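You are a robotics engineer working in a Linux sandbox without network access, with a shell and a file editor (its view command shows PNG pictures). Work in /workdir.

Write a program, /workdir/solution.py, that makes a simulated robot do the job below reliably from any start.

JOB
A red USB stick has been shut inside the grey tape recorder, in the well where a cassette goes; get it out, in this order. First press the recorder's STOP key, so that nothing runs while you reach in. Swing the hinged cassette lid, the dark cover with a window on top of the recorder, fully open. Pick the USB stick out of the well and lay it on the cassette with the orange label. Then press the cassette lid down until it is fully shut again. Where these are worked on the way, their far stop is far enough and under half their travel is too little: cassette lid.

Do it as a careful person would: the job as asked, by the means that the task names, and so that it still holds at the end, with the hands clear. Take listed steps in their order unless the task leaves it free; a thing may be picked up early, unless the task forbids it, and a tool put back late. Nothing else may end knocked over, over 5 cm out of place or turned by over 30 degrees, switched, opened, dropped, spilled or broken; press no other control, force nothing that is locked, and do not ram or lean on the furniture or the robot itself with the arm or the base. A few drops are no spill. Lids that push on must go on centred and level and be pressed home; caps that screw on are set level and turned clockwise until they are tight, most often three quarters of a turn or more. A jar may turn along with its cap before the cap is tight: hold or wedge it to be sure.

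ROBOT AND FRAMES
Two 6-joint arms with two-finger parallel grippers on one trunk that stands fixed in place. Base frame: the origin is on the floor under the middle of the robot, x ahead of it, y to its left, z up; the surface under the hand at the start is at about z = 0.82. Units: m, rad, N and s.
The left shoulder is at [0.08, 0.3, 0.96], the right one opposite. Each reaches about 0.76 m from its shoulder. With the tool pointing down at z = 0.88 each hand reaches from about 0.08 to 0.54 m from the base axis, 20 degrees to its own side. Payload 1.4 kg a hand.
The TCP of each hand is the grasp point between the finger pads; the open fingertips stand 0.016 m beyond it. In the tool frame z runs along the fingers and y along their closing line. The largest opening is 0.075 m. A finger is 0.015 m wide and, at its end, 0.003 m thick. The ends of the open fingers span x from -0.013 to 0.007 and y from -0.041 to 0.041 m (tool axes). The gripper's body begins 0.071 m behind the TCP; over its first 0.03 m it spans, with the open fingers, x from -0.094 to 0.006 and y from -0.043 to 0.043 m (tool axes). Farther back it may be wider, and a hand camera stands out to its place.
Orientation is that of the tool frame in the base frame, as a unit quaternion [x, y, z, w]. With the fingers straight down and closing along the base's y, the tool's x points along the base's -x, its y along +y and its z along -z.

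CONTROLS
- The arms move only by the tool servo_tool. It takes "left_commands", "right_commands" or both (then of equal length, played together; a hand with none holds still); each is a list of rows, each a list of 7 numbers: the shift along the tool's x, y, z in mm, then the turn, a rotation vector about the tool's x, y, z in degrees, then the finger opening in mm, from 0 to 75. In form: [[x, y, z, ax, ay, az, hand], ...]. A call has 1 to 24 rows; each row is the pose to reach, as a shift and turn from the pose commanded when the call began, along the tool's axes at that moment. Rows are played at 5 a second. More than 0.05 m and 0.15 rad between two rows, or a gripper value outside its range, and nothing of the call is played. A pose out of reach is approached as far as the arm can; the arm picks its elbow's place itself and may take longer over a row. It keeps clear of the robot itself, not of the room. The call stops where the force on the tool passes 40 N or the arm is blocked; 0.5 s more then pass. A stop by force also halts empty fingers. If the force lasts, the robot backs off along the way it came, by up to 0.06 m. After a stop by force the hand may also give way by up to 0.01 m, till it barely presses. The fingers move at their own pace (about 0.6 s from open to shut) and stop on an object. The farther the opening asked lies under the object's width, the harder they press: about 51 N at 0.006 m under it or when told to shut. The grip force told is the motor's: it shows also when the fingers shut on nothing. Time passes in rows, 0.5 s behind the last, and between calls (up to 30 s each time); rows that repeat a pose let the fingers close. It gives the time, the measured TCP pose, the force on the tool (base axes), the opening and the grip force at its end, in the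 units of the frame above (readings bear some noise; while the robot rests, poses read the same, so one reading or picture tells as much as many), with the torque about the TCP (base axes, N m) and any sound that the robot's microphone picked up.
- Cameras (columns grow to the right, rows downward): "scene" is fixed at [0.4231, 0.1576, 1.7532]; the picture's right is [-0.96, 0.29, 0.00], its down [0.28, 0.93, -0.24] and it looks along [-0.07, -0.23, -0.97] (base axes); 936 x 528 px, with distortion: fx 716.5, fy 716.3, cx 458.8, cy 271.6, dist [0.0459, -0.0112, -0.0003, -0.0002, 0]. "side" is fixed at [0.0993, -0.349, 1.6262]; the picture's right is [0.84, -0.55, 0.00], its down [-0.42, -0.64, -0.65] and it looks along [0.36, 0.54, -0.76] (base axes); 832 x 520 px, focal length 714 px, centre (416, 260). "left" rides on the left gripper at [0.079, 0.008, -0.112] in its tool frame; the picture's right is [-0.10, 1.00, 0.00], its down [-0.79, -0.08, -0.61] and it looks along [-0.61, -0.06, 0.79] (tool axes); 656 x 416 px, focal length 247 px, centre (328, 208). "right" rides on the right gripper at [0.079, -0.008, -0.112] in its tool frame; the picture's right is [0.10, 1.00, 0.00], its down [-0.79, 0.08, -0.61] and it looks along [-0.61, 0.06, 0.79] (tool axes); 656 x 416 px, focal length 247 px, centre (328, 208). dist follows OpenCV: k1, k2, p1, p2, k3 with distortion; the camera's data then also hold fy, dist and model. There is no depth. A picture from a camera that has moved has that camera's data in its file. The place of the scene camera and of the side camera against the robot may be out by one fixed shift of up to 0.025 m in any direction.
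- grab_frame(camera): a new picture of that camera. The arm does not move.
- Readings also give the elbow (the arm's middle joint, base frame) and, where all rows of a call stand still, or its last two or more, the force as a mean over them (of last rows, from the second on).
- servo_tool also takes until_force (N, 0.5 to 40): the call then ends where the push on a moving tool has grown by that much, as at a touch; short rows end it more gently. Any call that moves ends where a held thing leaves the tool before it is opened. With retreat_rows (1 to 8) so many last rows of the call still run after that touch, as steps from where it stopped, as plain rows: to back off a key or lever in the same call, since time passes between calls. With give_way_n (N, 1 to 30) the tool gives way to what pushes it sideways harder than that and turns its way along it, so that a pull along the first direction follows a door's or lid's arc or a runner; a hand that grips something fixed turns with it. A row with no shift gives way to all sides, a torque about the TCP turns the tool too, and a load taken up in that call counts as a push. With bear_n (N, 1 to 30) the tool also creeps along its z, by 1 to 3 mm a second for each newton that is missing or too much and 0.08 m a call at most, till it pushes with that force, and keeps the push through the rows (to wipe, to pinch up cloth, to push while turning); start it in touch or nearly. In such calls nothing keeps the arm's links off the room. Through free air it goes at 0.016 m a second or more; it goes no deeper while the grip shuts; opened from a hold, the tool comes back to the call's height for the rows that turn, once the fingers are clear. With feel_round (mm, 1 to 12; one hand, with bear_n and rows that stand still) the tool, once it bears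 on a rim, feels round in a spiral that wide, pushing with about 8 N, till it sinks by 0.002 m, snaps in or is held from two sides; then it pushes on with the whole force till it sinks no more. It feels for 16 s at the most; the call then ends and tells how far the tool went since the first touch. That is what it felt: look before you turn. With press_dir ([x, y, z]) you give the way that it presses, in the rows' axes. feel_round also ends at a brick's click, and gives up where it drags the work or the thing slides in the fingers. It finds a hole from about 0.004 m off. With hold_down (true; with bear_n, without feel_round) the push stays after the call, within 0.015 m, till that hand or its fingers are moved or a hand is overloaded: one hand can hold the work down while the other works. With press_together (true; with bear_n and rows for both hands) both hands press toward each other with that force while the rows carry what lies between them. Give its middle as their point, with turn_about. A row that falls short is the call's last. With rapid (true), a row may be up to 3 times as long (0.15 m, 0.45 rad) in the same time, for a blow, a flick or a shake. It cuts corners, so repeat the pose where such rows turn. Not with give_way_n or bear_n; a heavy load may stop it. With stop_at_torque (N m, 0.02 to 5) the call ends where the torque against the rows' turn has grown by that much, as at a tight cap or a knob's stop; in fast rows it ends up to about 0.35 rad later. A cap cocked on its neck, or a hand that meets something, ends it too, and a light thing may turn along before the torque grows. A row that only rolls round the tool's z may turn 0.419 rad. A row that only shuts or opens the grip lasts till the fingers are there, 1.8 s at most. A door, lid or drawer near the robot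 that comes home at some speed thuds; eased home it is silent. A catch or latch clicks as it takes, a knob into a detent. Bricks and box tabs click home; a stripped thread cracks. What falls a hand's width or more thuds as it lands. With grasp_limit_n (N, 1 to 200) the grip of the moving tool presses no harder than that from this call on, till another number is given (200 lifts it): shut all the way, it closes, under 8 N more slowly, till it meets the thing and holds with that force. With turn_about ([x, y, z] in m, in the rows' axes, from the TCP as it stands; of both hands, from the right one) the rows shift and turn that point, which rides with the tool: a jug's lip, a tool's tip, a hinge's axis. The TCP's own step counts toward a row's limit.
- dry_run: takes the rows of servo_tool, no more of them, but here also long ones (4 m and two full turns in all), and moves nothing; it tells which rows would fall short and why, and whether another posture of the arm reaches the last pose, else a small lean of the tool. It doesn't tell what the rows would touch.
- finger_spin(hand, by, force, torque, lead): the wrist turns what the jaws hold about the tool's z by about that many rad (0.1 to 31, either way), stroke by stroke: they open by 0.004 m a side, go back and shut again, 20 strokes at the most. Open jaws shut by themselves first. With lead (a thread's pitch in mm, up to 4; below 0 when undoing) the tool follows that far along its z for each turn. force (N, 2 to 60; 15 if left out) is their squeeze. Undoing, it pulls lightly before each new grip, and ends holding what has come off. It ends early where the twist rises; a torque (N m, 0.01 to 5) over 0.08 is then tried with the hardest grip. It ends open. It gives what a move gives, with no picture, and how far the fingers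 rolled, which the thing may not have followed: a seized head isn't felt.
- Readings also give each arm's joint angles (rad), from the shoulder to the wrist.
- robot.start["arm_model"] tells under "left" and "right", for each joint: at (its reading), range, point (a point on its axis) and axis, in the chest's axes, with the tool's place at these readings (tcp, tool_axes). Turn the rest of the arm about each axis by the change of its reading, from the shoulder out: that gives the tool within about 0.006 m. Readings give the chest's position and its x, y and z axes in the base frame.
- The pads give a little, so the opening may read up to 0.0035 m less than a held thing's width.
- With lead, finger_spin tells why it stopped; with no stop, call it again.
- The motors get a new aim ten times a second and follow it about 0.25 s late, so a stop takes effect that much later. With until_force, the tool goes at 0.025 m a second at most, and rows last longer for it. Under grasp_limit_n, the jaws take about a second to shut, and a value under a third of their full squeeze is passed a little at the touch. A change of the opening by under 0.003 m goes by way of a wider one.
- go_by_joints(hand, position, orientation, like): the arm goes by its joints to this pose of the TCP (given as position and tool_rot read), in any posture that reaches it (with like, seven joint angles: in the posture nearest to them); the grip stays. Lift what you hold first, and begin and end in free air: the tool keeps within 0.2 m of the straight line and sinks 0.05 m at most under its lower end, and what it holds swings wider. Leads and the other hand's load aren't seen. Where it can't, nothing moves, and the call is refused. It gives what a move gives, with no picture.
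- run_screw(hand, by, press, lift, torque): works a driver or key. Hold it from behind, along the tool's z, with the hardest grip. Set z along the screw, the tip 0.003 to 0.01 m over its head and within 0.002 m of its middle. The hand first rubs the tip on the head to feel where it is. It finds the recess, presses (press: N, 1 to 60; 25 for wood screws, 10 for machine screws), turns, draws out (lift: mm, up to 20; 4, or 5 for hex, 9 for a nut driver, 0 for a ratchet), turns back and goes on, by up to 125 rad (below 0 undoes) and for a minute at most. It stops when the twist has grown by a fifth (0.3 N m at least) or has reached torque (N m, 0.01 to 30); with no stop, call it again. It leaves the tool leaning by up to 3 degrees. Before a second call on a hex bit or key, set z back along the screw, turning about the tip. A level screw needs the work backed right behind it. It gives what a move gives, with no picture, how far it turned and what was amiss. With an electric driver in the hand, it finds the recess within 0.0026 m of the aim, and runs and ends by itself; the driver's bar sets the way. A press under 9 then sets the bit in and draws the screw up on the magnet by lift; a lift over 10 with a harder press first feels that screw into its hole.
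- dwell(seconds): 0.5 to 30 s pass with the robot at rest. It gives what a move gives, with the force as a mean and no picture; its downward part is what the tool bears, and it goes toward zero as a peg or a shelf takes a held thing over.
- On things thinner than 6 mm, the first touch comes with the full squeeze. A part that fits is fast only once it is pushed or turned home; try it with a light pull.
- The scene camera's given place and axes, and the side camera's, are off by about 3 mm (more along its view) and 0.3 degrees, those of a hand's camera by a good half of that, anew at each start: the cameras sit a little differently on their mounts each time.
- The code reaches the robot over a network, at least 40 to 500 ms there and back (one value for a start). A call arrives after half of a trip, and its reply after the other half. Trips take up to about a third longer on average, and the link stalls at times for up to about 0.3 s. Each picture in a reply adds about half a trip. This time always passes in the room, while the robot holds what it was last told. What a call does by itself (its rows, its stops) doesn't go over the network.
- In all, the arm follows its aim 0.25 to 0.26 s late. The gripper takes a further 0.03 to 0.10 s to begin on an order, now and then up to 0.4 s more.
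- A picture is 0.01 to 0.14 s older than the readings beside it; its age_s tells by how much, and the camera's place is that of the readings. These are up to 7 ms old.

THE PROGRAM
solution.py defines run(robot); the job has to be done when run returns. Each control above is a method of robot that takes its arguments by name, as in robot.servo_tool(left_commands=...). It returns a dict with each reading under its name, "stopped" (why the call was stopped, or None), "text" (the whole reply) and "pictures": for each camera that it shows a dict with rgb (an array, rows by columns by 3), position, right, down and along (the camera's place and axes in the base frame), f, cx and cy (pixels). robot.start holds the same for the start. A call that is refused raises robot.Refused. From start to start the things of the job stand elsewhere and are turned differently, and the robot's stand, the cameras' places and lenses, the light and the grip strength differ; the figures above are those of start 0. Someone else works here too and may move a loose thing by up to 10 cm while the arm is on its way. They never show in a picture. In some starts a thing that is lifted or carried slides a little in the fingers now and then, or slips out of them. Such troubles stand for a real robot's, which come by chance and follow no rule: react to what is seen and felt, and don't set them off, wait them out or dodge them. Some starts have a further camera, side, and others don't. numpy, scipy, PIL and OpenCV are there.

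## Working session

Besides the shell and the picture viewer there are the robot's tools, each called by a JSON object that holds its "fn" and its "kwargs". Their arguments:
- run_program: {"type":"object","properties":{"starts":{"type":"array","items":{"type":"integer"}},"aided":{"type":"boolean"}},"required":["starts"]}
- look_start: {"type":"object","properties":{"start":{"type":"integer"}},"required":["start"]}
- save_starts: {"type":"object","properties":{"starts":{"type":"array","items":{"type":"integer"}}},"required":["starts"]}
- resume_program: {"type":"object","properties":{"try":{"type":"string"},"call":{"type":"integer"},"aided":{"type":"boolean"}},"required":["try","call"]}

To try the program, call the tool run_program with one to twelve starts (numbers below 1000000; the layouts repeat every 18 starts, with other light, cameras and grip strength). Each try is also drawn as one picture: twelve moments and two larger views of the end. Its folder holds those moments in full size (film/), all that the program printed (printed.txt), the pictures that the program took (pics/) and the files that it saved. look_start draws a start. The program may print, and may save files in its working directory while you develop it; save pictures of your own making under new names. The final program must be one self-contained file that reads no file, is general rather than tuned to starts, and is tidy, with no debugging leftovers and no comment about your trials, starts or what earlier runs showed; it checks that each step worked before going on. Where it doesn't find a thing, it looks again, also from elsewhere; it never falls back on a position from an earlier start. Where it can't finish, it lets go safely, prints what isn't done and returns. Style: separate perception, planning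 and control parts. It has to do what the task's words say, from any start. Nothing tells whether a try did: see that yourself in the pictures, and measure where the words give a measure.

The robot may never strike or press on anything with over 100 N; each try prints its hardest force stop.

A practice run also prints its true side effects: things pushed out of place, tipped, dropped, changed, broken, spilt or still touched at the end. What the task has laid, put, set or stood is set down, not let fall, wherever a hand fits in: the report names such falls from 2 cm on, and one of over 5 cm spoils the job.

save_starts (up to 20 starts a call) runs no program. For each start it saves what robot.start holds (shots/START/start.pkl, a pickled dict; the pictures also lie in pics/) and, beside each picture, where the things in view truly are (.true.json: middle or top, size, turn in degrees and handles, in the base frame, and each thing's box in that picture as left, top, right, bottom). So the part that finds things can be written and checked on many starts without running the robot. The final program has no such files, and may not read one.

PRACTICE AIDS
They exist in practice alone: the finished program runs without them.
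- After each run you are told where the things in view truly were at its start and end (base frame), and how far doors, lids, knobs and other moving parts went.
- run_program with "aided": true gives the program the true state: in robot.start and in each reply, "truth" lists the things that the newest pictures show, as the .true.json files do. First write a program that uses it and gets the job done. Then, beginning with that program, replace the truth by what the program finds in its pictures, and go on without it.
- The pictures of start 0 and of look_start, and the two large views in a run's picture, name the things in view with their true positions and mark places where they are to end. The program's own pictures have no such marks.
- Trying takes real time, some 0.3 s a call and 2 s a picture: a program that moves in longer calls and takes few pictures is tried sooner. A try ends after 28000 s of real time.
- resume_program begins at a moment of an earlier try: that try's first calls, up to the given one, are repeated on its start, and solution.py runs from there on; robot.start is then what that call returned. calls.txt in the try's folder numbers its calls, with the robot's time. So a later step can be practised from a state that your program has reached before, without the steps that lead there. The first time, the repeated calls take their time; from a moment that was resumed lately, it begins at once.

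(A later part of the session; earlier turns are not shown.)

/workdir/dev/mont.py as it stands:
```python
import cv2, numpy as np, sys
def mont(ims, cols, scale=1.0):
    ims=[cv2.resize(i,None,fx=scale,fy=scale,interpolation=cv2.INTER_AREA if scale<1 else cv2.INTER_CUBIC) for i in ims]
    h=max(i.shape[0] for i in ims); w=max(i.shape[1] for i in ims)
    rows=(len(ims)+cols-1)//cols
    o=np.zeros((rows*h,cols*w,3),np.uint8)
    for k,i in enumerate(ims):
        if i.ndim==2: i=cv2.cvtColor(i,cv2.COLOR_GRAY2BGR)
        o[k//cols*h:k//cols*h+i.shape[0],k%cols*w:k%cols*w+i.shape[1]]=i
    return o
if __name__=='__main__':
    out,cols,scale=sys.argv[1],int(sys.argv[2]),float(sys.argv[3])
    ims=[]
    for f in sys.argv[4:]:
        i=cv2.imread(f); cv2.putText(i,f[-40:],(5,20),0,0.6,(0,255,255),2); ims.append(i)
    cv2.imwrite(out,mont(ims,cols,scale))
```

```bash
cd /workdir && ls runs runs/005_start0 && cat runs/005_start0/log.txt | cut -c1-220
```

```text
runs:
002_start1
003_start3
004_start0
005_start0

runs/005_start0:
calls.txt
film
film.png
log.pkl
log.txt
pics
printed.txt
solution.py
  l 2.1 7 [326.6 302.4 947.2] lag [ 3.2 -0.4 -2.1] f [4.  0.7 1.4] op 75.0 0.1  
  r 4.6 9 [ 327.6 -405.   946.7] lag [ 3.2 -1.9 -1.6] f [ 4.2 -1.2  0.8] op 75.0 0.1  
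PIC 0 scene -0.0 ('usb', [0.541, 0.085, 0.862], -89.0, 0) ('tap', [0.55, 0.08, 0.849], -90.0, 0) ('ora', [0.444, -0.076, 0.825], 79.0, 0)
find_recorder ('[554.5  67.2 868.8] -0', 0.94, 457)
PIC 1 scene -0.0 ('usb', [0.541, 0.085, 0.862], -89.0, 0) ('tap', [0.55, 0.08, 0.849], -90.0, 0) ('ora', [0.444, -0.076, 0.825], 79.0, 0)
find_cassette ('[449.2 -90.9 827.5] 79', 0.8, 405)
plan_route 1
  l 9.1 12 [478.2  69.  952.7] lag [-1.8  2.1  2.7] f [-6.9  4.5 -3.6] op 75.0 0.0  
PIC 2 left -0.0 ('usb', [0.541, 0.085, 0.862], -89.0, 0) ('tap', [0.55, 0.08, 0.849], -90.0, 0) ('ora', [0.444, -0.076, 0.825], 79.0, 0)
mount [ 0.6  2.3 -1.8] [ 0.5  0.  -0.1]
find_recorder ('[550.7  79.6 868.4] 0', 0.87, 328)
anchor ('[548.3  79.2 865. ] -0', -1.5, '[-0.   1.4 -0.2]')
measure_lid 0.0
plan_route 1
  l 11.5 3 [444.7  62.8 902.1] lag [3.1 0.4 6.1] f [-5.3  5.2 -0.9] op 0.0 39.8  
PIC 3 left -0.0 ('usb', [0.541, 0.085, 0.862], -89.0, 0) ('tap', [0.55, 0.08, 0.849], -90.0, 0) ('ora', [0.444, -0.076, 0.825], 79.0, 0)
find_recorder ('[550.3  77.5 864.3] -0', 0.85, 426)
anchor ('[550.9  78.2 865. ] -0', -2.1, '[-0.   0.7  0.1]')
  l 12.9 1 [444.  62. 898.] lag [0.  0.7 2. ] f [-5.3  3.9 -1.7] op 0.0 39.2  
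  l 14.2 3 [445.4  60.9 888.7] lag [1.4 0.1 7. ] f [-0.4  0.7  0.8] op 0.0 39.4  
  l 15.3 2 [443.9  61.6 879.6] lag [1.  0.3 4.9] f [ 0.4 -0.8  1.6] op 0.0 39.6  
settle [-0.1  0.2 -0.4]
  l 16.3 1 [444.1  61.3 878.1] lag [1.2 0.2 5.4] f [ 1.  -0.5  2.2] op 0.0 39.4  
  l 17.2 1 [444.2  61.3 876.2] lag [1.3 0.2 5.5] f [ 1.8 -1.5  1.2] op 0.0 39.1  
  l 18.1 1 [443.7  61.2 874.4] lag [0.9 0.1 5.7] f [ 1.3 -0.4  1. ] op 0.0 39.2  
  l 19.1 1 [443.9  60.6 872.2] lag [ 1.  -0.6  5.5] f [0.9 0.8 1.7] op 0.0 39.1  
  l 20.0 1 [444.2  61.2 870.6] lag [ 1.2 -0.4  5.9] f [ 0.9 -0.5  1.1] op 0.0 39.5  
  l 20.9 1 [444.5  61.4 870.1] lag [ 1.6 -0.3  7.4] f [ 0.9 -0.3  2.2] op 0.0 39.2  
! l 21.9 1 [444.6  61.3 868.5] lag [ 2.  -0.3  7.8] f [ 2.3 -2.   2.6] op 0.0 39.3  ['heard: click']
  l 22.8 1 [444.5  61.2 868.2] lag [ 2.2 -0.5  9.5] f [ 6.5 -3.4  5.8] op 0.0 39.3  
  l 23.7 1 [444.5  61.2 868.2] lag [ 2.4 -0.5 11.5] f [ 5.2 -2.8  6.1] op 0.0 39.1  
touch_down (True, '[ 0.5 -0.1 -2.8]')
  l 25.2 4 [443.5  62.3 895.9] lag [-0.4  0.9 -0.1] f [-6.   4.1 -2.6] op 0.0 39.0  
Done: press STOP
plan_route 1
  l 26.7 3 [496.2  76.3 889.4] lag [-1.8 -2.  -4.7] f [-1.4  1.1 -1.2] op 58.4 0.1  
PIC 4 left -0.0 ('usb', [0.541, 0.085, 0.862], -89.0, 0) ('tap', [0.55, 0.08, 0.849], -90.0, 0) ('ora', [0.444, -0.076, 0.825], 79.0, 0)
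find_recorder ('[551.4  81.4 866.2] 1', 0.73, 297)
anchor ('[550.8  80.4 865. ] -0', -2.3, '[-0.5  1.6 -0.6]')
  l 28.2 2 [496.7  79.  876.8] lag [-1.3 -1.5 -4.3] f [ 4.7 -2.9  1.1] op 58.4 0.1  
  l 29.2 1 [496.9  79.9 876.7] lag [-2.1 -1.8 -6.2] f [ 3.9 -2.4 -0.6] op 58.4 0.1  
  l 30.1 1 [497.5  80.8 876.9] lag [-2.3 -1.4 -7.9] f [ 2.8 -2.   0.1] op 58.4 0.1  
  l 31.1 1 [497.6  80.5 878.3] lag [-2.6 -1.5 -8.2] f [-1.7  0.5 -2.7] op 58.4 0.0  
settle [-0.4 -0.  -0.8]
  l 32.2 2 [499.5  80.4 876.3] lag [-1.1 -1.5 -2.8] f [ 4.6 -3.   1.5] op 58.4 0.1  
  l 33.1 1 [498.   80.3 871. ] lag [-1.4 -1.6 -2.4] f [ 8.9 -5.3  1.6] op 58.4 0.1  
  l 34.0 1 [497.7  81.1 869.4] lag [-1.8 -0.9 -2.4] f [ 4.3 -3.3  0.4] op 58.4 0.0  
settle [-0.4  0.7  0.3]
  l 37.1 1 [498.9  80.2 869.6] lag [-0.7 -1.8 -2.2] f [-3.2  2.3  0.3] op 35.8 5.7  
set_grip 35.8
  l 40.0 10 [523.3  80.9 930.3] lag [-1.1  0.4 -1.6] f [-11.8   6.5  -5.1] op 35.8 5.1  
  l 42.2 1 [523.2  80.1 930.9] lag [-1.2 -0.3 -1. ] f [-0.1  0.3  0. ] op 57.8 0.0  
set_grip 57.8
  l 43.5 3 [512.2  80.9 942.5] lag [ -0.    0.6 -10.9] f [ 0.2 -0.1 -2.6] op 57.8 0.1  
plan_route 1
  l 45.2 2 [475.5  80.7 944.8] lag [-0.1  0.1 -5.1] f [ 5.7 -2.3  2. ] op 74.9 0.0  
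PIC 5 left 45.5 ('usb', [0.541, 0.085, 0.862], -89.0, 0) ('tap', [0.55, 0.08, 0.849], -90.0, 0) ('ora', [0.444, -0.076, 0.825], 79.0, 0)
mount [ 0.6  2.2 -1.7] [ 0.4  0.  -0.3]
find_recorder ('[548.3  78.3 864.2] -1', 0.69, 351)
anchor ('[548.4  79.8 865. ] -0', -1.7, '[-0.1  1.6 -0. ]')
measure_lid 45.0
plan_route 1
  l 47.7 3 [488.9  80.9 895.2] lag [ 0.2  1.  -5.9] f [ 5.8 -4.   1. ] op 57.9 0.1  
PIC 6 left 45.5 ('usb', [0.541, 0.085, 0.862], -89.0, 0) ('tap', [0.55, 0.08, 0.849], -90.0, 0) ('ora', [0.444, -0.076, 0.825], 79.0, 0)
find_recorder ('[549.8  79.1 863.2] 0', 0.72, 377)
anchor ('[551.   78.5 865. ] -0', -1.6, '[-0.3  0.  -0.3]')
  l 52.2 17 [584.6  77.9 935. ] lag [-1.9 -0.6  4.7] f [-7.9  4.3 -2.7] op 57.9 0.1  
  l 53.2 1 [586.2  78.6 930.5] lag [-2.5 -0.3  4. ] f [-7.6  3.2 -2.1] op 57.9 0.0  
  l 54.1 1 [586.2  78.6 930.6] lag [-3.5 -0.2  4.2] f [-7.8  3.7 -2.3] op 57.9 0.0  
  l 55.0 1 [586.1  78.8 930.2] lag [-4.5 -0.   4.1] f [-12.6   6.2  -2.6] op 57.8 0.1  
settle [-1.2  0.2 -0. ]
  l 56.6 4 [547.1  79.2 924.6] lag [ 0.9  0.6 -5.6] f [ 7.7 -3.1  1.1] op 57.9 0.1  
plan_route 1
  l 57.9 3 [477.9  80.7 942.1] lag [ 2.1  1.6 -7.8] f [ 4.1 -1.8 -0.2] op 74.9 0.1  
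PIC 7 left 105.0 ('usb', [0.541, 0.085, 0.862], -89.0, 0) ('tap', [0.55, 0.08, 0.849], -90.0, 0) ('ora', [0.444, -0.076, 0.825], 79.0, 0)
mount [ 0.6  2.2 -1.7] [ 0.4  0.1 -0.4]
find_recorder ('[550.4  78.5 865.4] -1', 0.84, 413)
anchor ('[550.5  79.5 865. ] -0', -2.2, '[-0.1 -0.1  0.2]')
measure_lid 99.0
plan_route 1
  l 60.5 4 [550.7  77.5 938. ] lag [-2.4 -1.8  7.2] f [-5.8  3.2 -1.1] op 57.9 0.0  
PIC 8 left 105.0 ('usb', [0.541, 0.085, 0.862], -89.0, 0) ('tap', [0.55, 0.08, 0.849], -90.0, 0) ('ora', [0.444, -0.076, 0.825], 79.0, 0)
find_recorder ('[552.1  80.6 864.5] 1', 0.59, 142)
anchor ('[548.3  79.6 865. ] -0', -1.4, '[-0.7  2.4 -0.6]')
  l 65.3 17 [583.5  78.7 935.6] lag [-0.3 -0.7  5.2] f [-6.2  2.7 -3. ] op 57.9 0.1  
  l 66.3 1 [583.8  80.1 930.3] lag [-1.8 -0.   4.2] f [-5.3  2.8 -0.1] op 57.9 0.1  
  l 67.2 1 [584.8  79.9 929.9] lag [-2.4  0.2  3.9] f [-6.4  2.3 -1.5] op 57.9 0.1  
settle [-0.9  0.4 -0.4]
  l 68.7 4 [543.5  80.4 925. ] lag [ 0.1  0.8 -5.2] f [ 6.2 -3.9  1.5] op 57.9 0.1  
plan_route 1
  l 70.1 3 [474.   82.8 940.9] lag [ 0.9  2.8 -9.1] f [-5.3  3.7 -3.5] op 74.9 0.1  
PIC 9 left 105.0 ('usb', [0.541, 0.085, 0.862], -89.0, 0) ('tap', [0.55, 0.08, 0.849], -90.0, 0) ('ora', [0.444, -0.076, 0.825], 79.0, 0)
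mount [ 0.6  2.3 -1.6] [ 0.5  0.1 -0.2]
find_recorder ('[547.2  77.9 862.1] -1', 0.85, 427)
anchor ('[550.9  79.7 865. ] -0', -1.5, '[-0.1  0.1 -0.1]')
measure_lid 98.0
plan_route 1
  l 72.6 4 [547.2  79.3 932.1] lag [-4.7 -0.4  1.3] f [-7.7  3.7 -1.9] op 57.9 0.1  
PIC 10 left 105.0 ('usb', [0.541, 0.085, 0.862], -89.0, 0) ('tap', [0.55, 0.08, 0.849], -90.0, 0) ('ora', [0.444, -0.076, 0.825], 79.0, 0)
find_recorder ('[552.1  80.7 865.5] 1', 0.57, 140)
anchor ('[548.7  79.2 865. ] -0', -1.6, '[-1.   2.5 -1.1]')
  l 77.5 17 [583.1  78.  935.3] lag [-1.1 -1.   5. ] f [-6.6  3.4 -2.1] op 57.9 0.0  
  l 78.4 1 [585.9  79.6 930.4] lag [-1.4 -0.4  4.1] f [-7.4  4.1 -2.4] op 57.9 0.0  
  l 79.3 1 [585.9  79.6 930.3] lag [-2.4 -0.   4.1] f [-12.1   5.2  -2.4] op 57.8 0.1  
  l 80.3 1 [585.9  79.5 930.5] lag [-3.3  0.3  4.4] f [-7.6  3.1 -1.3] op 57.8 0.1  
settle [-1.2  0.4  0.3]
  l 81.8 4 [544.2  80.3 924.4] lag [ 0.4  1.1 -5.7] f [ 6.5 -4.3  1.7] op 57.9 0.0  
plan_route 1
  l 83.1 3 [473.7  81.8 940.5] lag [ 0.3  2.2 -9.4] f [ 1.4 -0.4 -0.7] op 74.9 0.1  
PIC 11 left 105.0 ('usb', [0.541, 0.085, 0.862], -89.0, 0) ('tap', [0.55, 0.08, 0.849], -90.0, 0) ('ora', [0.444, -0.076, 0.825], 79.0, 0)
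find_recorder ('[546.7  77.1 862.1] -1', 0.86, 435)
anchor ('[550.7  79.6 865. ] -0', -1.9, '[-0.2  0.1 -0.2]')
measure_lid 103.0
Done: open the lid
PIC 12 left 105.0 ('usb', [0.541, 0.085, 0.862], -89.0, 0) ('tap', [0.55, 0.08, 0.849], -90.0, 0) ('ora', [0.444, -0.076, 0.825], 79.0, 0)
find_sticks ['[542.1  90.4 857.7] 88']
plan_grasp ('[541.9  82.9 857.7]', 'tilt 29', 'head -95')
plan_route 1
  l 88.0 14 [541.1  82.3 886.3] lag [-1.  -0.6  3.5] f [-9.5  2.5 -3. ] op 33.0 0.1  
PIC 13 left 105.0 ('usb', [0.541, 0.085, 0.862], -89.0, 0) ('tap', [0.55, 0.08, 0.849], -90.0, 0) ('ora', [0.444, -0.076, 0.825], 79.0, 0)
find_recorder ('[550.4  79.6 862.2] -0', 0.59, 302)
anchor ('[550.6  79.9 865. ] -0', 0.8, '[ 0.2 -0.2 -0.2]')
find_sticks ['[542.1  89.  857.7] 92']
plan_grasp ('[542.3  82.6 857.7]', 'tilt 29', 'head -92')
  l 89.8 2 [542.2  81.8 877.2] lag [-0.1 -0.7  2.5] f [ 5.9 -0.9  1.9] op 33.0 0.1  
  l 90.8 1 [542.2  82.2 872.2] lag [-0.1 -0.9  1.1] f [ 9.2 -2.4  1.7] op 33.0 0.1  
settle [-0.1 -0.3 -0.5]
  l 91.7 1 [541.7  82.3 867.9] lag [-0.6 -1.1  1.3] f [ 3.8 -1.7  1.2] op 33.0 0.1  
settle [-0.5 -0.2  1.2]
  l 92.7 1 [541.2  82.7 864.8] lag [-1.3 -0.8  0.2] f [0.3 0.3 0.5] op 33.0 0.0  
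  l 93.6 1 [541.7  82.7 864.9] lag [-1.3 -0.7  2.3] f [-2.2  0.4  1.1] op 33.0 0.1  
  l 94.5 1 [543.3  82.  864.9] lag [-0.2 -1.4  4.3] f [ 0.8 -0.8  1.6] op 33.0 0.1  
  l 95.4 1 [542.6  82.  862.3] lag [-0.3 -1.6  3.7] f [ 2.9 -0.6  2.7] op 33.0 0.1  
  l 96.4 1 [542.8  82.3 862.4] lag [-0.1 -1.6  5.8] f [ 5.3 -1.7  2.8] op 33.0 0.4  
  l 97.3 1 [542.8  82.3 862.2] lag [ 0.2 -1.7  7.5] f [ 8.2 -3.   5.3] op 33.0 0.0  
  l 98.2 1 [542.5  81.6 862. ] lag [ 0.2 -2.4  9.3] f [ 9.1 -1.9  6. ] op 33.0 0.2  
touch_down (True, '[ 0.2 -0.8  4.2]')
  l 99.2 1 [542.6  82.  862.3] lag [ 0.3 -2.   6.6] f [ 4.5 -1.3  3.2] op 33.0 0.7  
  l 100.9 1 [542.5  82.4 862. ] lag [ 0.1 -1.7  6.3] f [ 5.6 -2.   2.6] op 17.4 24.6  
set_grip 17.4
  l 103.0 6 [541.6  82.2 895. ] lag [-0.7 -0.2 -1.9] f [-12.4   3.7  -3.5] op 17.4 25.0  
plan_lay ('[449.2 -90.3 829.5]', 'tilt 28', 'head -90')
plan_route 2
  l 106.0 10 [447.8 -89.2 861.8] lag [-1.2  1.  -2.6] f [ 0.2  1.2 -0.4] op 17.3 24.4  
PIC 14 left 105.0 ('usb', [0.447, -0.086, 0.86], -91.0, 6) ('tap', [0.55, 0.08, 0.849], -90.0, 0) ('ora', [0.444, -0.076, 0.825], 79.0, 0)
find_cassette ('[444.6 -79.1 834. ] 79', 0.65, 345)
anchor ('[444.6 -79.9 829.5] 79', -3.6, '[-0.8 -0.3 -0.2]')
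  l 107.7 2 [440.9 -79.9 839.9] lag [-3.3 -0.2 -9.6] f [ 0.4 -0.2 -2.1] op 17.3 24.4  
  l 108.6 1 [441.4 -79.6 840. ] lag [-4.5 -0.  -7.5] f [-0.1 -1.1 -1.1] op 17.3 24.9  
  l 109.5 1 [443.6 -81.  842.3] lag [-3.9 -1.3 -3.2] f [-7.2  5.3 -2.2] op 17.3 24.6  
  l 110.5 1 [444.9 -80.5 842.9] lag [-3.1 -1.4 -0.6] f [ 5.5 -5.3  0.4] op 17.3 24.4  
  l 111.4 1 [445.4 -79.6 840.2] lag [-2.3 -0.8 -1.3] f [ 3.2 -2.8  2. ] op 17.3 24.5  
  l 112.3 1 [445.6 -80.  839.7] lag [-1.7 -1.   0.2] f [ 4.2 -2.7  0.4] op 17.3 24.6  
  l 113.3 1 [444.4 -78.9 835.3] lag [-2.3 -0.1 -2.2] f [ 4.6 -4.   0.8] op 17.3 23.9  
  l 114.2 1 [444.3 -79.2 834.6] lag [-2.4  0.  -0.9] f [ 3.8 -3.6  1.9] op 17.3 23.8  
  l 115.1 1 [445.1 -79.9 834.6] lag [-1.7 -0.3  1.1] f [ 6.5 -5.4  2.4] op 17.3 24.6  
  l 116.0 1 [445.1 -80.1 834.4] lag [-1.3 -0.5  2.9] f [ 4.9 -4.8  2.5] op 17.3 24.6  
  l 117.0 1 [445.5 -81.2 834.1] lag [-0.7 -1.6  4.5] f [ 8.9 -6.8  2.7] op 17.3 24.0  
  l 117.9 1 [445.9 -80.9 833.7] lag [ 0.1 -1.9  6.1] f [ 4.9 -3.4  3.9] op 17.3 24.2  
  l 119.0 1 [445.7 -81.9 834. ] lag [ 0.5 -3.2  8.4] f [ 9.8 -7.1  3.9] op 17.3 23.8  
touch_down (True, '[ 1.1 -1.8  4.4]')
  l 119.9 1 [446.2 -81.6 833.2] lag [ 1.  -2.9  7.6] f [ 4.2 -4.   2.5] op 17.6 6.9  
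set_grip 17.6
  l 120.8 1 [446.5 -81.3 832.4] lag [ 2.  -3.4  8.8] f [ 4.2 -3.5  3.8] op 17.6 6.4  
  l 121.7 1 [446.4 -81.4 832.2] lag [ 2.6 -4.  10.6] f [ 4.6 -4.3  3.6] op 17.4 6.3  
  l 122.7 1 [446.5 -81.3 832. ] lag [ 3.5 -4.5 12.4] f [ 4.7 -4.2  4.5] op 17.4 6.8  
touch_down (True, '[ 1.7 -1.1  2.4]')
  l 123.6 1 [446.6 -81.2 832.1] lag [ 3.6 -4.4  9.5] f [ 0.8 -1.   2.3] op 17.4 6.4  
  l 125.2 1 [446.2 -81.6 831.9] lag [ 3.2 -4.7  9.3] f [ 2.4 -2.8  1.2] op 32.5 0.0  
set_grip 32.5
  l 127.1 6 [444.  -80.4 860.9] lag [-2.  1. -6.] f [ 2.6 -2.5 -0.9] op 32.5 0.0  
PIC 15 left 105.0 ('usb', [0.445, -0.078, 0.835], -91.0, 0) ('tap', [0.55, 0.08, 0.849], -90.0, 0) ('ora', [0.445, -0.077, 0.825], 79.0, 0)
find_cassette ('[445.5 -80.3 830.7] 79', 0.65, 344)
anchor ('[445.  -80.3 829.5] 79', -4.8, '[-0.8  0.4 -0.2]')
find_sticks ['[444.8 -74.  829.6] 89']
Done: lay the stick on the cassette
plan_route 1
  l 131.1 13 [474.6  78.3 944.7] lag [-0.9 -1.8 -5.3] f [ 5.  -3.8  1.1] op 74.4 0.0  
PIC 16 left 105.0 ('usb', [0.445, -0.078, 0.835], -91.0, 0) ('tap', [0.55, 0.08, 0.849], -90.0, 0) ('ora', [0.445, -0.077, 0.825], 79.0, 0)
find_recorder ('[551.1  80.9 861.9] 0', 0.87, 440)
anchor ('[551.5  81.7 865. ] -0', -2.1, '[-0.2  0.1 -0.4]')
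measure_lid 104.5
plan_route 1
  l 133.6 4 [565.2  80.4 976.8] lag [-4.8 -1.2  1.9] f [-10.    5.5  -4.7] op 58.4 0.0  
  l 136.1 9 [620.   80.7 943.7] lag [-2.  -0.8  8.5] f [-5.   1.2  0.2] op 58.4 0.0  
  l 137.2 2 [622.1  81.2 937.1] lag [-1.5 -1.   8.7] f [ 0.3 -1.3  2. ] op 58.4 0.1  
settle [ 0.1 -0.3  1.9]
  l 141.5 18 [525.3  82.3 888.7] lag [1.  0.5 4.6] f [-4.7  3.4 -1. ] op 58.4 0.1  
  l 142.5 1 [525.3  81.9 887.7] lag [2.1 0.5 7.5] f [0.9 0.1 2.4] op 58.4 0.2  
  l 143.4 1 [524.2  82.9 884.3] lag [2.1 1.6 7.3] f [ 4.3 -2.3  2.5] op 58.4 0.1  
settle [0.3 1.1 0.5]
  l 144.4 1 [523.6  81.7 882.4] lag [1.6 1.  7.4] f [ 5.7 -1.5  2.7] op 58.4 0.2  
  l 145.4 1 [523.7  81.9 881.4] lag [1.7 1.1 8.4] f [1.4 0.7 2.2] op 58.4 0.0  
  l 146.3 1 [523.8  81.9 878.4] lag [1.7 1.1 7.4] f [0.  1.3 1.9] op 58.4 0.1  
  l 147.2 1 [523.8  81.6 877.7] lag [1.6 0.9 8.7] f [-0.2 -0.3  2.2] op 58.4 0.0  
! l 148.2 1 [523.6  82.  875.2] lag [1.3 1.2 8.2] f [ 0.5 -0.2  1.9] op 58.4 0.2  ['heard: thud']
  l 149.1 1 [523.5  81.9 875. ] lag [ 1.1  1.2 10. ] f [0.  1.1 2.7] op 58.2 0.1  
  l 150.0 1 [523.7  82.  874.9] lag [ 1.1  1.4 11.9] f [ 0.9 -0.8  5.5] op 58.2 0.0  
  l 150.9 1 [523.6  81.7 874.8] lag [ 0.8  1.2 13.8] f [ 1.6 -0.6  6. ] op 58.2 0.1  
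touch_down (True, '[-0.3 -0.1  0. ]')
  l 151.9 1 [523.7  81.5 874.5] lag [ 0.9  1.  16.5] f [ 2.4 -1.5  7.4] op 58.2 0.1  
  l 153.6 5 [522.8  80.9 902.2] lag [-0.5 -0.9  2.5] f [ 0.8  0.2 -1. ] op 58.4 0.1  
plan_route 1
  l 155.0 3 [476.3  84.1 942.1] lag [ 0.   2.  -7.9] f [ 2.3 -1.6 -1.8] op 75.0 0.2  
PIC 17 left -0.0 ('usb', [0.445, -0.078, 0.835], -91.0, 0) ('tap', [0.55, 0.08, 0.849], -90.0, 0) ('ora', [0.445, -0.077, 0.825], 79.0, 0)
find_recorder ('[550.7  79.4 867.4] -0', 0.85, 356)
anchor ('[548.4  79.5 865. ] -0', -2.5, '[-0.3  1.6 -0.2]')
measure_lid 0.0
Done: shut the lid
plan_route 1
  l 158.8 11 [325.9 302.9 948.9] lag [ 2.5 -0.  -0.4] f [ 4.6 -0.9  1. ] op 75.0 0.0  
```

```bash
cd /workdir && cat dev/util.py dev/show.py dev/showc.py dev/lib.py; nproc; df -h /workdir | tail -1; du -sh runs/*
```

```text
import pickle,glob,cv2,numpy as np,json
from mont import mont
def load(n): return pickle.load(open(glob.glob(f'runs/{n:03d}_*')[0]+'/log.pkl','rb'))
def pics(n): return [e for e in load(n) if e['kind']=='pic']
def gam(rgb,g=0.65): return (255*(rgb[:,:,::-1]/255.)**g).astype(np.uint8).copy()
def zoom(rgb,x0,y0,x1,y1,s,step=20):
    im=cv2.resize(gam(rgb)[y0:y1,x0:x1],None,fx=s,fy=s,interpolation=cv2.INTER_CUBIC)
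    for x in range(-(-x0//step)*step,x1,step):
        X=int((x-x0+.5)*s); cv2.line(im,(X,0),(X,8),(0,255,255)); cv2.putText(im,str(x),(X-10,20),0,0.35,(0,255,255))
    for y in range(-(-y0//step)*step,y1,step):
        Y=int((y-y0+.5)*s); cv2.line(im,(0,Y),(8,Y),(0,255,255)); cv2.putText(im,str(y),(10,Y+4),0,0.35,(0,255,255))
    return im
def truth(s):
    T={}
    for f in glob.glob(f'shots/{s%18}/pics/*.true.json'):
        for t in json.load(open(f))['things']: T[t['name']]=t
    return T
import sys,pickle,cv2,numpy as np,glob
from mont import mont
run=glob.glob(f'runs/{int(sys.argv[1]):03d}_*')[0]
P=[e for e in pickle.load(open(run+'/log.pkl','rb')) if e['kind']=='pic']
cols,scale=int(sys.argv[2]),float(sys.argv[3])
idx=[int(a) for a in sys.argv[4:]] or range(len(P))
ims=[]
for i in idx:
    im=P[i]['c']['rgb'][:,:,::-1]
    if P[i]['cam'] in('left','right'): im=im[::-1,::-1]
    im=(255*(im/255.)**0.65).astype(np.uint8).copy(); cv2.putText(im,str(i),(5,25),0,0.9,(0,255,255),2); ims.append(im)
cv2.imwrite('dev/m1.png',mont(ims,cols,scale)); print(len(P))
import sys
from util import *
P=pics(int(sys.argv[1])); cols,scale=int(sys.argv[2]),float(sys.argv[3]); ims=[]
for i in map(int,sys.argv[4:]):
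    im=gam(P[i]['c']['rgb'],.55)
    if P[i]['cam'] in('left','right'): im=im[50:290,168:488][::-1,::-1].copy()
    else:
        b=P[i]['truth']['cassette lid']['box']; im=cv2.getRectSubPix(im,(320,240),((b[0]+b[2])/2,(b[1]+b[3])/2))
    cv2.putText(im,str(i),(5,20),0,0.6,(0,255,255),1); ims.append(im)
cv2.imwrite('dev/m1.png',mont(ims,cols,scale))
import glob
exec(''.join(open(f).read() for f in sorted(glob.glob('/workdir/src/[a-z]_*.py'))))
from util import *
np.set_printoptions(precision=1,suppress=True,linewidth=200)
def start(s): return pickle.load(open(f'/workdir/shots/{s}/start.pkl','rb'))
2
/dev/vda        252G  1.6G   80G   2% /
12M	runs/002_start1
29M	runs/003_start3
25M	runs/004_start0
31M	runs/005_start0
```

{"fn": "run_program", "kwargs": {"starts": [19,20,21,22,23,24,25,26,29,34,35,31], "aided": true}}

```text
start 19: the program ran to its end; ended at 158 s after 117 calls; force stops 0; side effects: usb stick is still touched; picture: runs/006_start19/film.png
truly, at the start (base frame, m): tape stop key middle [0.393, 0.063, 0.868], slid to -0.0 (shut 0.0, open 0.002); cassette lid middle [0.491, 0.08, 0.873], turned to -0.0 degrees (shut 0.0, open 105.0); usb stick middle [0.491, 0.085, 0.862], turned -89.0 degrees; orange cassette middle [0.3, -0.158, 0.825], turned -112.0 degrees; crumpled lyric sheet middle [0.54, 0.255, 0.841], turned -90.0 degrees; green-tipped rechargeable cell middle [0.554, -0.342, 0.827], turned -82.0 degrees; tape play key middle [0.393, 0.131, 0.868], slid to -0.0 (shut 0.0, open 0.002); green-tipped rechargeable cell middle [0.563, -0.382, 0.827], turned -102.0 degrees; tape rewind key middle [0.393, 0.097, 0.868], slid to -0.0 (shut 0.0, open 0.002); headphone plug middle [0.55, -0.468, 0.826], turned -90.0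 degrees; tape recorder middle [0.5, 0.08, 0.849], turned -90.0 degrees; yellow lead plug middle [0.568, -0.12, 0.826], turned -90.0 degrees; metronome start key middle [0.66, -0.279, 0.847], slid to -0.0 (shut 0.0, open 0.002); guitar pick middle [0.628, -0.416, 0.821], turned -60.0 degrees; tempo knob middle [0.664, -0.316, 0.853], turned to 68.0 degrees (shut 0.0, open 270.0); tape record key middle [0.393, 0.029, 0.868], slid to -0.0 (shut 0.0, open 0.002)
truly, at the end (base frame, m): tape stop key middle [0.393, 0.063, 0.868], slid to -0.0 (shut 0.0, open 0.002); cassette lid middle [0.541, 0.08, 0.917], turned to 105.0 degrees (shut 0.0, open 105.0); usb stick middle [0.321, 0.3, 0.955], turned -2.0 degrees; orange cassette middle [0.3, -0.158, 0.825], turned -112.0 degrees; tape play key middle [0.393, 0.131, 0.868], slid to -0.0 (shut 0.0, open 0.002); tape rewind key middle [0.393, 0.097, 0.868], slid to -0.0 (shut 0.0, open 0.002); crumpled lyric sheet middle [0.54, 0.255, 0.841], turned -90.0 degrees; headphone plug middle [0.55, -0.468, 0.826], turned -90.0 degrees; green-tipped rechargeable cell middle [0.554, -0.342, 0.827], turned -82.0 degrees; green-tipped rechargeable cell middle [0.563, -0.382, 0.827], turned -102.0 degrees; tape record key middle [0.393, 0.029, 0.868], slid to -0.0 (shut 0.0, open 0.002); tape volume knob middle [0.432, 0.028, 0.871], turned to 135.0 degrees (shut 0.0, open 270.0); tape recorder middle [0.5, 0.08, 0.849], turned -90.0 degrees; guitar pick middle [0.628, -0.416, 0.821], turned -60.0 degrees; headphone cord middle [0.596, -0.573, 0.823]; tempo knob middle [0.664, -0.316, 0.853], turned to 68.0 degrees (shut 0.0, open 270.0)
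truly, parts that move: tape stop key slides from 0 (shut) to 2 (open) mm: -0 at the start, -0 to 2 on the way, -0 at the end; cassette lid turns from 0 (shut) to 105 (open) degrees: -0 at the start, -0 to 105 on the way, 105 at the end; tape play key slides from 0 (shut) to 2 (open) mm: -0 at the start, -0 to -0 on the way, -0 at the end; tape rewind key slides from 0 (shut) to 2 (open) mm: -0 at the start, -0 to -0 on the way, -0 at the end; metronome start key slides from 0 (shut) to 2 (open) mm: -0 at the start, -0 to -0 on the way, -0 at the end; tempo knob turns from 0 (shut) to 270 (open) degrees: 68 at the start, 68 to 68 on the way, 68 at the end; tape record key slides from 0 (shut) to 2 (open) mm: -0 at the start, -0 to -0 on the way, -0 at the end; tape volume knob turns from 0 (shut) to 270 (open) degrees: 135 at the start, 135 to 135 on the way, 135 at the end
Done: press STOP
Done: open the lid
Not done: lay the stick on the cassette, shut the lid (the cassette is out of reach).

start 20: the program ran to its end; ended at 156 s after 122 calls; force stops 0; side effects: none; picture: runs/006_start20/film.png
truly, at the start (base frame, m): tape stop key middle [0.393, 0.113, 0.868], slid to -0.0 (shut 0.0, open 0.002); cassette lid middle [0.491, 0.13, 0.873], turned to -0.0 degrees (shut 0.0, open 105.0); usb stick middle [0.491, 0.135, 0.862], turned -89.0 degrees; orange cassette middle [0.468, -0.1, 0.825], turned -52.0 degrees; tape play key middle [0.393, 0.181, 0.868], slid to -0.0 (shut 0.0, open 0.002); crumpled lyric sheet middle [0.54, 0.305, 0.841], turned -90.0 degrees; tape rewind key middle [0.393, 0.147, 0.868], slid to -0.0 (shut 0.0, open 0.002); green-tipped rechargeable cell middle [0.554, -0.292, 0.827], turned -82.0 degrees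; green-tipped rechargeable cell middle [0.563, -0.332, 0.827], turned -102.0 degrees; tape recorder middle [0.5, 0.13, 0.849], turned -90.0 degrees; tape record key middle [0.393, 0.079, 0.868], slid to -0.0 (shut 0.0, open 0.002); tape volume knob middle [0.432, 0.078, 0.871], turned to 135.0 degrees (shut 0.0, open 270.0); guitar pick middle [0.628, -0.366, 0.821], turned -60.0 degrees; tempo knob middle [0.664, -0.266, 0.853], turned to 68.0 degrees (shut 0.0, open 270.0); metronome start key middle [0.66, -0.229, 0.847], slid to -0.0 (shut 0.0, open 0.002); metronome middle [0.68, -0.25, 0.833], turned -90.0 degrees
truly, at the end (base frame, m): tape stop key middle [0.393, 0.113, 0.868], slid to -0.0 (shut 0.0, open 0.002); cassette lid middle [0.491, 0.13, 0.873], turned to -0.0 degrees (shut 0.0, open 105.0); usb stick middle [0.467, -0.1, 0.835], turned -47.0 degrees; orange cassette middle [0.468, -0.1, 0.825], turned -52.0 degrees; tape play key middle [0.393, 0.181, 0.868], slid to -0.0 (shut 0.0, open 0.002); tape rewind key middle [0.393, 0.147, 0.868], slid to -0.0 (shut 0.0, open 0.002); crumpled lyric sheet middle [0.54, 0.305, 0.841], turned -90.0 degrees; tape record key middle [0.393, 0.079, 0.868], slid to -0.0 (shut 0.0, open 0.002); headphone plug middle [0.55, -0.418, 0.826], turned -90.0 degrees; tape volume knob middle [0.432, 0.078, 0.871], turned to 135.0 degrees (shut 0.0, open 270.0); tape recorder middle [0.5, 0.13, 0.849], turned -90.0 degrees; green-tipped rechargeable cell middle [0.563, -0.332, 0.827], turned -102.0 degrees; green-tipped rechargeable cell middle [0.554, -0.292, 0.827], turned -82.0 degrees; headphone cord middle [0.596, -0.523, 0.823]; guitar pick middle [0.628, -0.366, 0.821], turned -60.0 degrees; tempo knob middle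 [0.664, -0.266, 0.853], turned to 68.0 degrees (shut 0.0, open 270.0)
truly, parts that move: tape stop key slides from 0 (shut) to 2 (open) mm: -0 at the start, -0 to 2 on the way, -0 at the end; cassette lid turns from 0 (shut) to 105 (open) degrees: -0 at the start, -0 to 105 on the way, -0 at the end; tape play key slides from 0 (shut) to 2 (open) mm: -0 at the start, -0 to -0 on the way, -0 at the end; tape rewind key slides from 0 (shut) to 2 (open) mm: -0 at the start, -0 to -0 on the way, -0 at the end; tape record key slides from 0 (shut) to 2 (open) mm: -0 at the start, -0 to -0 on the way, -0 at the end; tape volume knob turns from 0 (shut) to 270 (open) degrees: 135 at the start, 135 to 135 on the way, 135 at the end; tempo knob turns from 0 (shut) to 270 (open) degrees: 68 at the start, 68 to 68 on the way, 68 at the end; metronome start key slides from 0 (shut) to 2 (open) mm: -0 at the start, -0 to -0 on the way, -0 at the end
Done: press STOP
Done: open the lid
Done: lay the stick on the cassette
Done: shut the lid

start 21: the program ran to its end; ended at 151 s after 104 calls; force stops 0; side effects: none; picture: runs/006_start21/film.png
truly, at the start (base frame, m): tape stop key middle [0.393, 0.113, 0.868], slid to -0.0 (shut 0.0, open 0.002); cassette lid middle [0.491, 0.13, 0.873], turned to -0.0 degrees (shut 0.0, open 105.0); usb stick middle [0.491, 0.135, 0.862], turned -89.0 degrees; orange cassette middle [0.323, -0.086, 0.825], turned -62.0 degrees; tape play key middle [0.393, 0.181, 0.868], slid to -0.0 (shut 0.0, open 0.002); crumpled lyric sheet middle [0.54, 0.305, 0.841], turned -90.0 degrees; tape rewind key middle [0.393, 0.147, 0.868], slid to -0.0 (shut 0.0, open 0.002); green-tipped rechargeable cell middle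 [0.554, -0.292, 0.827], turned -82.0 degrees; green-tipped rechargeable cell middle [0.563, -0.332, 0.827], turned -102.0 degrees; headphone plug middle [0.55, -0.418, 0.826], turned -90.0 degrees; tape recorder middle [0.5, 0.13, 0.849], turned -90.0 degrees; tape record key middle [0.393, 0.079, 0.868], slid to -0.0 (shut 0.0, open 0.002); tape volume knob middle [0.432, 0.078, 0.871], turned to 135.0 degrees (shut 0.0, open 270.0); guitar pick middle [0.628, -0.366, 0.821], turned -60.0 degrees; tempo knob middle [0.664, -0.266, 0.853], turned to 68.0 degrees (shut 0.0, open 270.0); metronome start key middle [0.66, -0.229, 0.847], slid to -0.0 (shut 0.0, open 0.002)
truly, at the end (base frame, m): tape stop key middle [0.393, 0.113, 0.868], slid to -0.0 (shut 0.0, open 0.002); cassette lid middle [0.491, 0.13, 0.873], turned to -0.0 degrees (shut 0.0, open 105.0); usb stick middle [0.319, -0.097, 0.835], turned -55.0 degrees; orange cassette middle [0.317, -0.091, 0.825], turned -61.0 degrees; tape play key middle [0.393, 0.181, 0.868], slid to -0.0 (shut 0.0, open 0.002); tape rewind key middle [0.393, 0.147, 0.868], slid to -0.0 (shut 0.0, open 0.002); crumpled lyric sheet middle [0.54, 0.305, 0.841], turned -90.0 degrees; tape record key middle [0.393, 0.079, 0.868], slid to -0.0 (shut 0.0, open 0.002); headphone plug middle [0.55, -0.418, 0.826], turned -90.0 degrees; tape volume knob middle [0.432, 0.078, 0.871], turned to 135.0 degrees (shut 0.0, open 270.0); tape recorder middle [0.5, 0.13, 0.849], turned -90.0 degrees; green-tipped rechargeable cell middle [0.563, -0.332, 0.827], turned -102.0 degrees; green-tipped rechargeable cell middle [0.554, -0.292, 0.827], turned -82.0 degrees; headphone cord middle [0.596, -0.523, 0.823]; guitar pick middle [0.628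, -0.366, 0.821], turned -60.0 degrees; tempo knob middle [0.664, -0.266, 0.853], turned to 68.0 degrees (shut 0.0, open 270.0)
truly, parts that move: tape stop key slides from 0 (shut) to 2 (open) mm: -0 at the start, -0 to 2 on the way, -0 at the end; cassette lid turns from 0 (shut) to 105 (open) degrees: -0 at the start, -0 to 105 on the way, -0 at the end; tape play key slides from 0 (shut) to 2 (open) mm: -0 at the start, -0 to -0 on the way, -0 at the end; tape rewind key slides from 0 (shut) to 2 (open) mm: -0 at the start, -0 to -0 on the way, -0 at the end; tape record key slides from 0 (shut) to 2 (open) mm: -0 at the start, -0 to -0 on the way, -0 at the end; tape volume knob turns from 0 (shut) to 270 (open) degrees: 135 at the start, 135 to 135 on the way, 135 at the end; tempo knob turns from 0 (shut) to 270 (open) degrees: 68 at the start, 68 to 68 on the way, 68 at the end; metronome start key slides from 0 (shut) to 2 (open) mm: -0 at the start, -0 to -0 on the way, -0 at the end
Done: press STOP
Done: open the lid
Done: lay the stick on the cassette
Done: shut the lid

start 22: the program ran to its end; ended at 83 s after 87 calls; force stops 0; side effects: usb stick is still touched; picture: runs/006_start22/film.png
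truly, at the start (base frame, m): tape stop key middle [0.443, 0.063, 0.868], slid to -0.0 (shut 0.0, open 0.002); cassette lid middle [0.541, 0.08, 0.873], turned to -0.0 degrees (shut 0.0, open 105.0); usb stick middle [0.541, 0.085, 0.862], turned -89.0 degrees; orange cassette middle [0.504, -0.092, 0.825], turned 161.0 degrees; tape play key middle [0.443, 0.131, 0.868], slid to -0.0 (shut 0.0, open 0.002); crumpled lyric sheet middle [0.59, 0.255, 0.841], turned -90.0 degrees; tape rewind key middle [0.443, 0.097, 0.868], slid to -0.0 (shut 0.0, open 0.002); green-tipped rechargeable cell middle [0.604, -0.342, 0.827], turned -82.0 degrees; green-tipped rechargeable cell middle [0.613, -0.382, 0.827], turned -102.0 degrees; headphone plug middle [0.6, -0.468, 0.826], turned -90.0 degrees; tape recorder middle [0.55, 0.08, 0.849], turned -90.0 degrees; tape record key middle [0.443, 0.029, 0.868], slid to -0.0 (shut 0.0, open 0.002); tape volume knob middle [0.482, 0.028, 0.871], turned to 135.0 degrees (shut 0.0, open 270.0); yellow lead plug middle [0.618, -0.12, 0.826], turned -90.0 degrees; guitar pick middle [0.678, -0.416, 0.821], turned -60.0 degrees; metronome start key middle [0.71, -0.279, 0.847], slid to -0.0 (shut 0.0, open 0.002)
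truly, at the end (base frame, m): tape stop key middle [0.443, 0.063, 0.868], slid to -0.0 (shut 0.0, open 0.002); cassette lid middle [0.591, 0.08, 0.917], turned to 105.0 degrees (shut 0.0, open 105.0); usb stick middle [0.322, 0.301, 0.959], turned -1.0 degrees; orange cassette middle [0.504, -0.092, 0.825], turned 161.0 degrees; tape play key middle [0.443, 0.131, 0.868], slid to -0.0 (shut 0.0, open 0.002); tape rewind key middle [0.443, 0.097, 0.868], slid to -0.0 (shut 0.0, open 0.002); crumpled lyric sheet middle [0.59, 0.255, 0.841], turned -90.0 degrees; headphone plug middle [0.6, -0.468, 0.826], turned -90.0 degrees; tape record key middle [0.443, 0.029, 0.868], slid to -0.0 (shut 0.0, open 0.002); green-tipped rechargeable cell middle [0.604, -0.342, 0.827], turned -82.0 degrees; green-tipped rechargeable cell middle [0.613, -0.382, 0.827], turned -102.0 degrees; tape volume knob middle [0.482, 0.028, 0.871], turned to 135.0 degrees (shut 0.0, open 270.0); tape recorder middle [0.55, 0.08, 0.849], turned -90.0 degrees; guitar pick middle [0.678, -0.416, 0.821], turned -60.0 degrees; headphone cord middle [0.646, -0.573, 0.823]; tempo knob middle [0.714, -0.316, 0.853], turned to 68.0 degrees (shut 0.0, open 270.0)
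truly, parts that move: tape stop key slides from 0 (shut) to 2 (open) mm: -0 at the start, -0 to 2 on the way, -0 at the end; cassette lid turns from 0 (shut) to 105 (open) degrees: -0 at the start, -0 to 105 on the way, 105 at the end; tape play key slides from 0 (shut) to 2 (open) mm: -0 at the start, -0 to -0 on the way, -0 at the end; tape rewind key slides from 0 (shut) to 2 (open) mm: -0 at the start, -0 to -0 on the way, -0 at the end; tape record key slides from 0 (shut) to 2 (open) mm: -0 at the start, -0 to -0 on the way, -0 at the end; tape volume knob turns from 0 (shut) to 270 (open) degrees: 135 at the start, 135 to 135 on the way, 135 at the end; metronome start key slides from 0 (shut) to 2 (open) mm: -0 at the start, -0 to -0 on the way, -0 at the end; tempo knob turns from 0 (shut) to 270 (open) degrees: 68 at the start, 68 to 68 on the way, 68 at the end
Done: press STOP
Done: open the lid
Not done: lay the stick on the cassette, shut the lid (the cassette is out of reach).

start 23: the program ran to its end; ended at 172 s after 144 calls; force stops 0; side effects: none; picture: runs/006_start23/film.png
truly, at the start (base frame, m): tape stop key middle [0.443, 0.063, 0.868], slid to -0.0 (shut 0.0, open 0.002); cassette lid middle [0.541, 0.08, 0.873], turned to -0.0 degrees (shut 0.0, open 105.0); usb stick middle [0.541, 0.085, 0.862], turned -89.0 degrees; orange cassette middle [0.431, -0.192, 0.825], turned -58.0 degrees; tape play key middle [0.443, 0.131, 0.868], slid to -0.0 (shut 0.0, open 0.002); crumpled lyric sheet middle [0.59, 0.255, 0.841], turned -90.0 degrees; tape rewind key middle [0.443, 0.097, 0.868], slid to -0.0 (shut 0.0, open 0.002); green-tipped rechargeable cell middle [0.604, -0.342, 0.827], turned -82.0 degrees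; green-tipped rechargeable cell middle [0.613, -0.382, 0.827], turned -102.0 degrees; headphone plug middle [0.6, -0.468, 0.826], turned -90.0 degrees; tape recorder middle [0.55, 0.08, 0.849], turned -90.0 degrees; tape record key middle [0.443, 0.029, 0.868], slid to -0.0 (shut 0.0, open 0.002); tape volume knob middle [0.482, 0.028, 0.871], turned to 135.0 degrees (shut 0.0, open 270.0); yellow lead plug middle [0.618, -0.12, 0.826], turned -90.0 degrees; guitar pick middle [0.678, -0.416, 0.821], turned -60.0 degrees; metronome start key middle [0.71, -0.279, 0.847], slid to -0.0 (shut 0.0, open 0.002)
truly, at the end (base frame, m): tape stop key middle [0.443, 0.063, 0.868], slid to -0.0 (shut 0.0, open 0.002); cassette lid middle [0.541, 0.08, 0.873], turned to -0.0 degrees (shut 0.0, open 105.0); usb stick middle [0.426, -0.188, 0.835], turned -51.0 degrees; orange cassette middle [0.429, -0.191, 0.825], turned -58.0 degrees; tape play key middle [0.443, 0.131, 0.868], slid to -0.0 (shut 0.0, open 0.002); tape rewind key middle [0.443, 0.097, 0.868], slid to -0.0 (shut 0.0, open 0.002); crumpled lyric sheet middle [0.59, 0.255, 0.841], turned -90.0 degrees; headphone plug middle [0.6, -0.468, 0.826], turned -90.0 degrees; tape record key middle [0.443, 0.029, 0.868], slid to -0.0 (shut 0.0, open 0.002); green-tipped rechargeable cell middle [0.604, -0.342, 0.827], turned -82.0 degrees; green-tipped rechargeable cell middle [0.613, -0.382, 0.827], turned -102.0 degrees; tape volume knob middle [0.482, 0.028, 0.871], turned to 135.0 degrees (shut 0.0, open 270.0); tape recorder middle [0.55, 0.08, 0.849], turned -90.0 degrees; guitar pick middle [0.678, -0.416, 0.821], turned -60.0 degrees; headphone cord middle [0.646, -0.573, 0.823]; tempo knob middle [0.714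, -0.316, 0.853], turned to 68.0 degrees (shut 0.0, open 270.0)
truly, parts that move: tape stop key slides from 0 (shut) to 2 (open) mm: -0 at the start, -0 to 2 on the way, -0 at the end; cassette lid turns from 0 (shut) to 105 (open) degrees: -0 at the start, -0 to 105 on the way, -0 at the end; tape play key slides from 0 (shut) to 2 (open) mm: -0 at the start, -0 to -0 on the way, -0 at the end; tape rewind key slides from 0 (shut) to 2 (open) mm: -0 at the start, -0 to -0 on the way, -0 at the end; tape record key slides from 0 (shut) to 2 (open) mm: -0 at the start, -0 to -0 on the way, -0 at the end; tape volume knob turns from 0 (shut) to 270 (open) degrees: 135 at the start, 135 to 135 on the way, 135 at the end; metronome start key slides from 0 (shut) to 2 (open) mm: -0 at the start, -0 to -0 on the way, -0 at the end; tempo knob turns from 0 (shut) to 270 (open) degrees: 68 at the start, 68 to 68 on the way, 68 at the end
Done: press STOP
Done: open the lid
The stick slipped out of the fingers.
Done: lay the stick on the cassette
Done: shut the lid

start 24: the program ran to its end; ended at 83 s after 82 calls; force stops 0; side effects: usb stick is still touched; picture: runs/006_start24/film.png
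truly, at the start (base frame, m): tape stop key middle [0.443, 0.063, 0.868], slid to -0.0 (shut 0.0, open 0.002); cassette lid middle [0.541, 0.08, 0.873], turned to -0.0 degrees (shut 0.0, open 105.0); usb stick middle [0.541, 0.085, 0.862], turned -89.0 degrees; orange cassette middle [0.339, -0.105, 0.825], turned 115.0 degrees; tape play key middle [0.443, 0.131, 0.868], slid to -0.0 (shut 0.0, open 0.002); crumpled lyric sheet middle [0.59, 0.255, 0.841], turned -90.0 degrees; tape rewind key middle [0.443, 0.097, 0.868], slid to -0.0 (shut 0.0, open 0.002); green-tipped rechargeable cell middle [0.604, -0.342, 0.827], turned -82.0 degrees; tape recorder middle [0.55, 0.08, 0.849], turned -90.0 degrees; tape record key middle [0.443, 0.029, 0.868], slid to -0.0 (shut 0.0, open 0.002); tape volume knob middle [0.482, 0.028, 0.871], turned to 135.0 degrees (shut 0.0, open 270.0); yellow lead plug middle [0.618, -0.12, 0.826], turned -90.0 degrees; metronome start key middle [0.71, -0.279, 0.847], slid to -0.0 (shut 0.0, open 0.002); tempo knob middle [0.714, -0.316, 0.853], turned to 68.0 degrees (shut 0.0, open 270.0); metronome middle [0.73, -0.3, 0.833], turned -90.0 degrees; red lead plug middle [0.608, -0.04, 0.826], turned -90.0 degrees
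truly, at the end (base frame, m): tape stop key middle [0.443, 0.063, 0.868], slid to -0.0 (shut 0.0, open 0.002); cassette lid middle [0.591, 0.08, 0.917], turned to 105.0 degrees (shut 0.0, open 105.0); usb stick middle [0.32, 0.296, 0.97], turned -3.0 degrees; orange cassette middle [0.339, -0.105, 0.825], turned 115.0 degrees; tape play key middle [0.443, 0.131, 0.868], slid to -0.0 (shut 0.0, open 0.002); tape rewind key middle [0.443, 0.097, 0.868], slid to -0.0 (shut 0.0, open 0.002); crumpled lyric sheet middle [0.59, 0.255, 0.841], turned -90.0 degrees; headphone plug middle [0.6, -0.468, 0.826], turned -90.0 degrees; green-tipped rechargeable cell middle [0.604, -0.342, 0.827], turned -82.0 degrees; tape record key middle [0.443, 0.029, 0.868], slid to -0.0 (shut 0.0, open 0.002); green-tipped rechargeable cell middle [0.613, -0.382, 0.827], turned -102.0 degrees; tape volume knob middle [0.482, 0.028, 0.871], turned to 135.0 degrees (shut 0.0, open 270.0); tape recorder middle [0.55, 0.08, 0.849], turned -90.0 degrees; guitar pick middle [0.678, -0.416, 0.821], turned -60.0 degrees; headphone cord middle [0.646, -0.573, 0.823]; tempo knob middle [0.714, -0.316, 0.853], turned to 68.0 degrees (shut 0.0, open 270.0)
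truly, parts that move: tape stop key slides from 0 (shut) to 2 (open) mm: -0 at the start, -0 to 2 on the way, -0 at the end; cassette lid turns from 0 (shut) to 105 (open) degrees: -0 at the start, -0 to 105 on the way, 105 at the end; tape play key slides from 0 (shut) to 2 (open) mm: -0 at the start, -0 to -0 on the way, -0 at the end; tape rewind key slides from 0 (shut) to 2 (open) mm: -0 at the start, -0 to -0 on the way, -0 at the end; tape record key slides from 0 (shut) to 2 (open) mm: -0 at the start, -0 to -0 on the way, -0 at the end; tape volume knob turns from 0 (shut) to 270 (open) degrees: 135 at the start, 135 to 135 on the way, 135 at the end; metronome start key slides from 0 (shut) to 2 (open) mm: -0 at the start, -0 to -0 on the way, -0 at the end; tempo knob turns from 0 (shut) to 270 (open) degrees: 68 at the start, 68 to 68 on the way, 68 at the end
Done: press STOP
Done: open the lid
Not done: lay the stick on the cassette, shut the lid (the cassette is out of reach).

start 25: the program ran to its end; ended at 100 s after 90 calls; force stops 0; side effects: usb stick is still touched; picture: runs/006_start25/film.png
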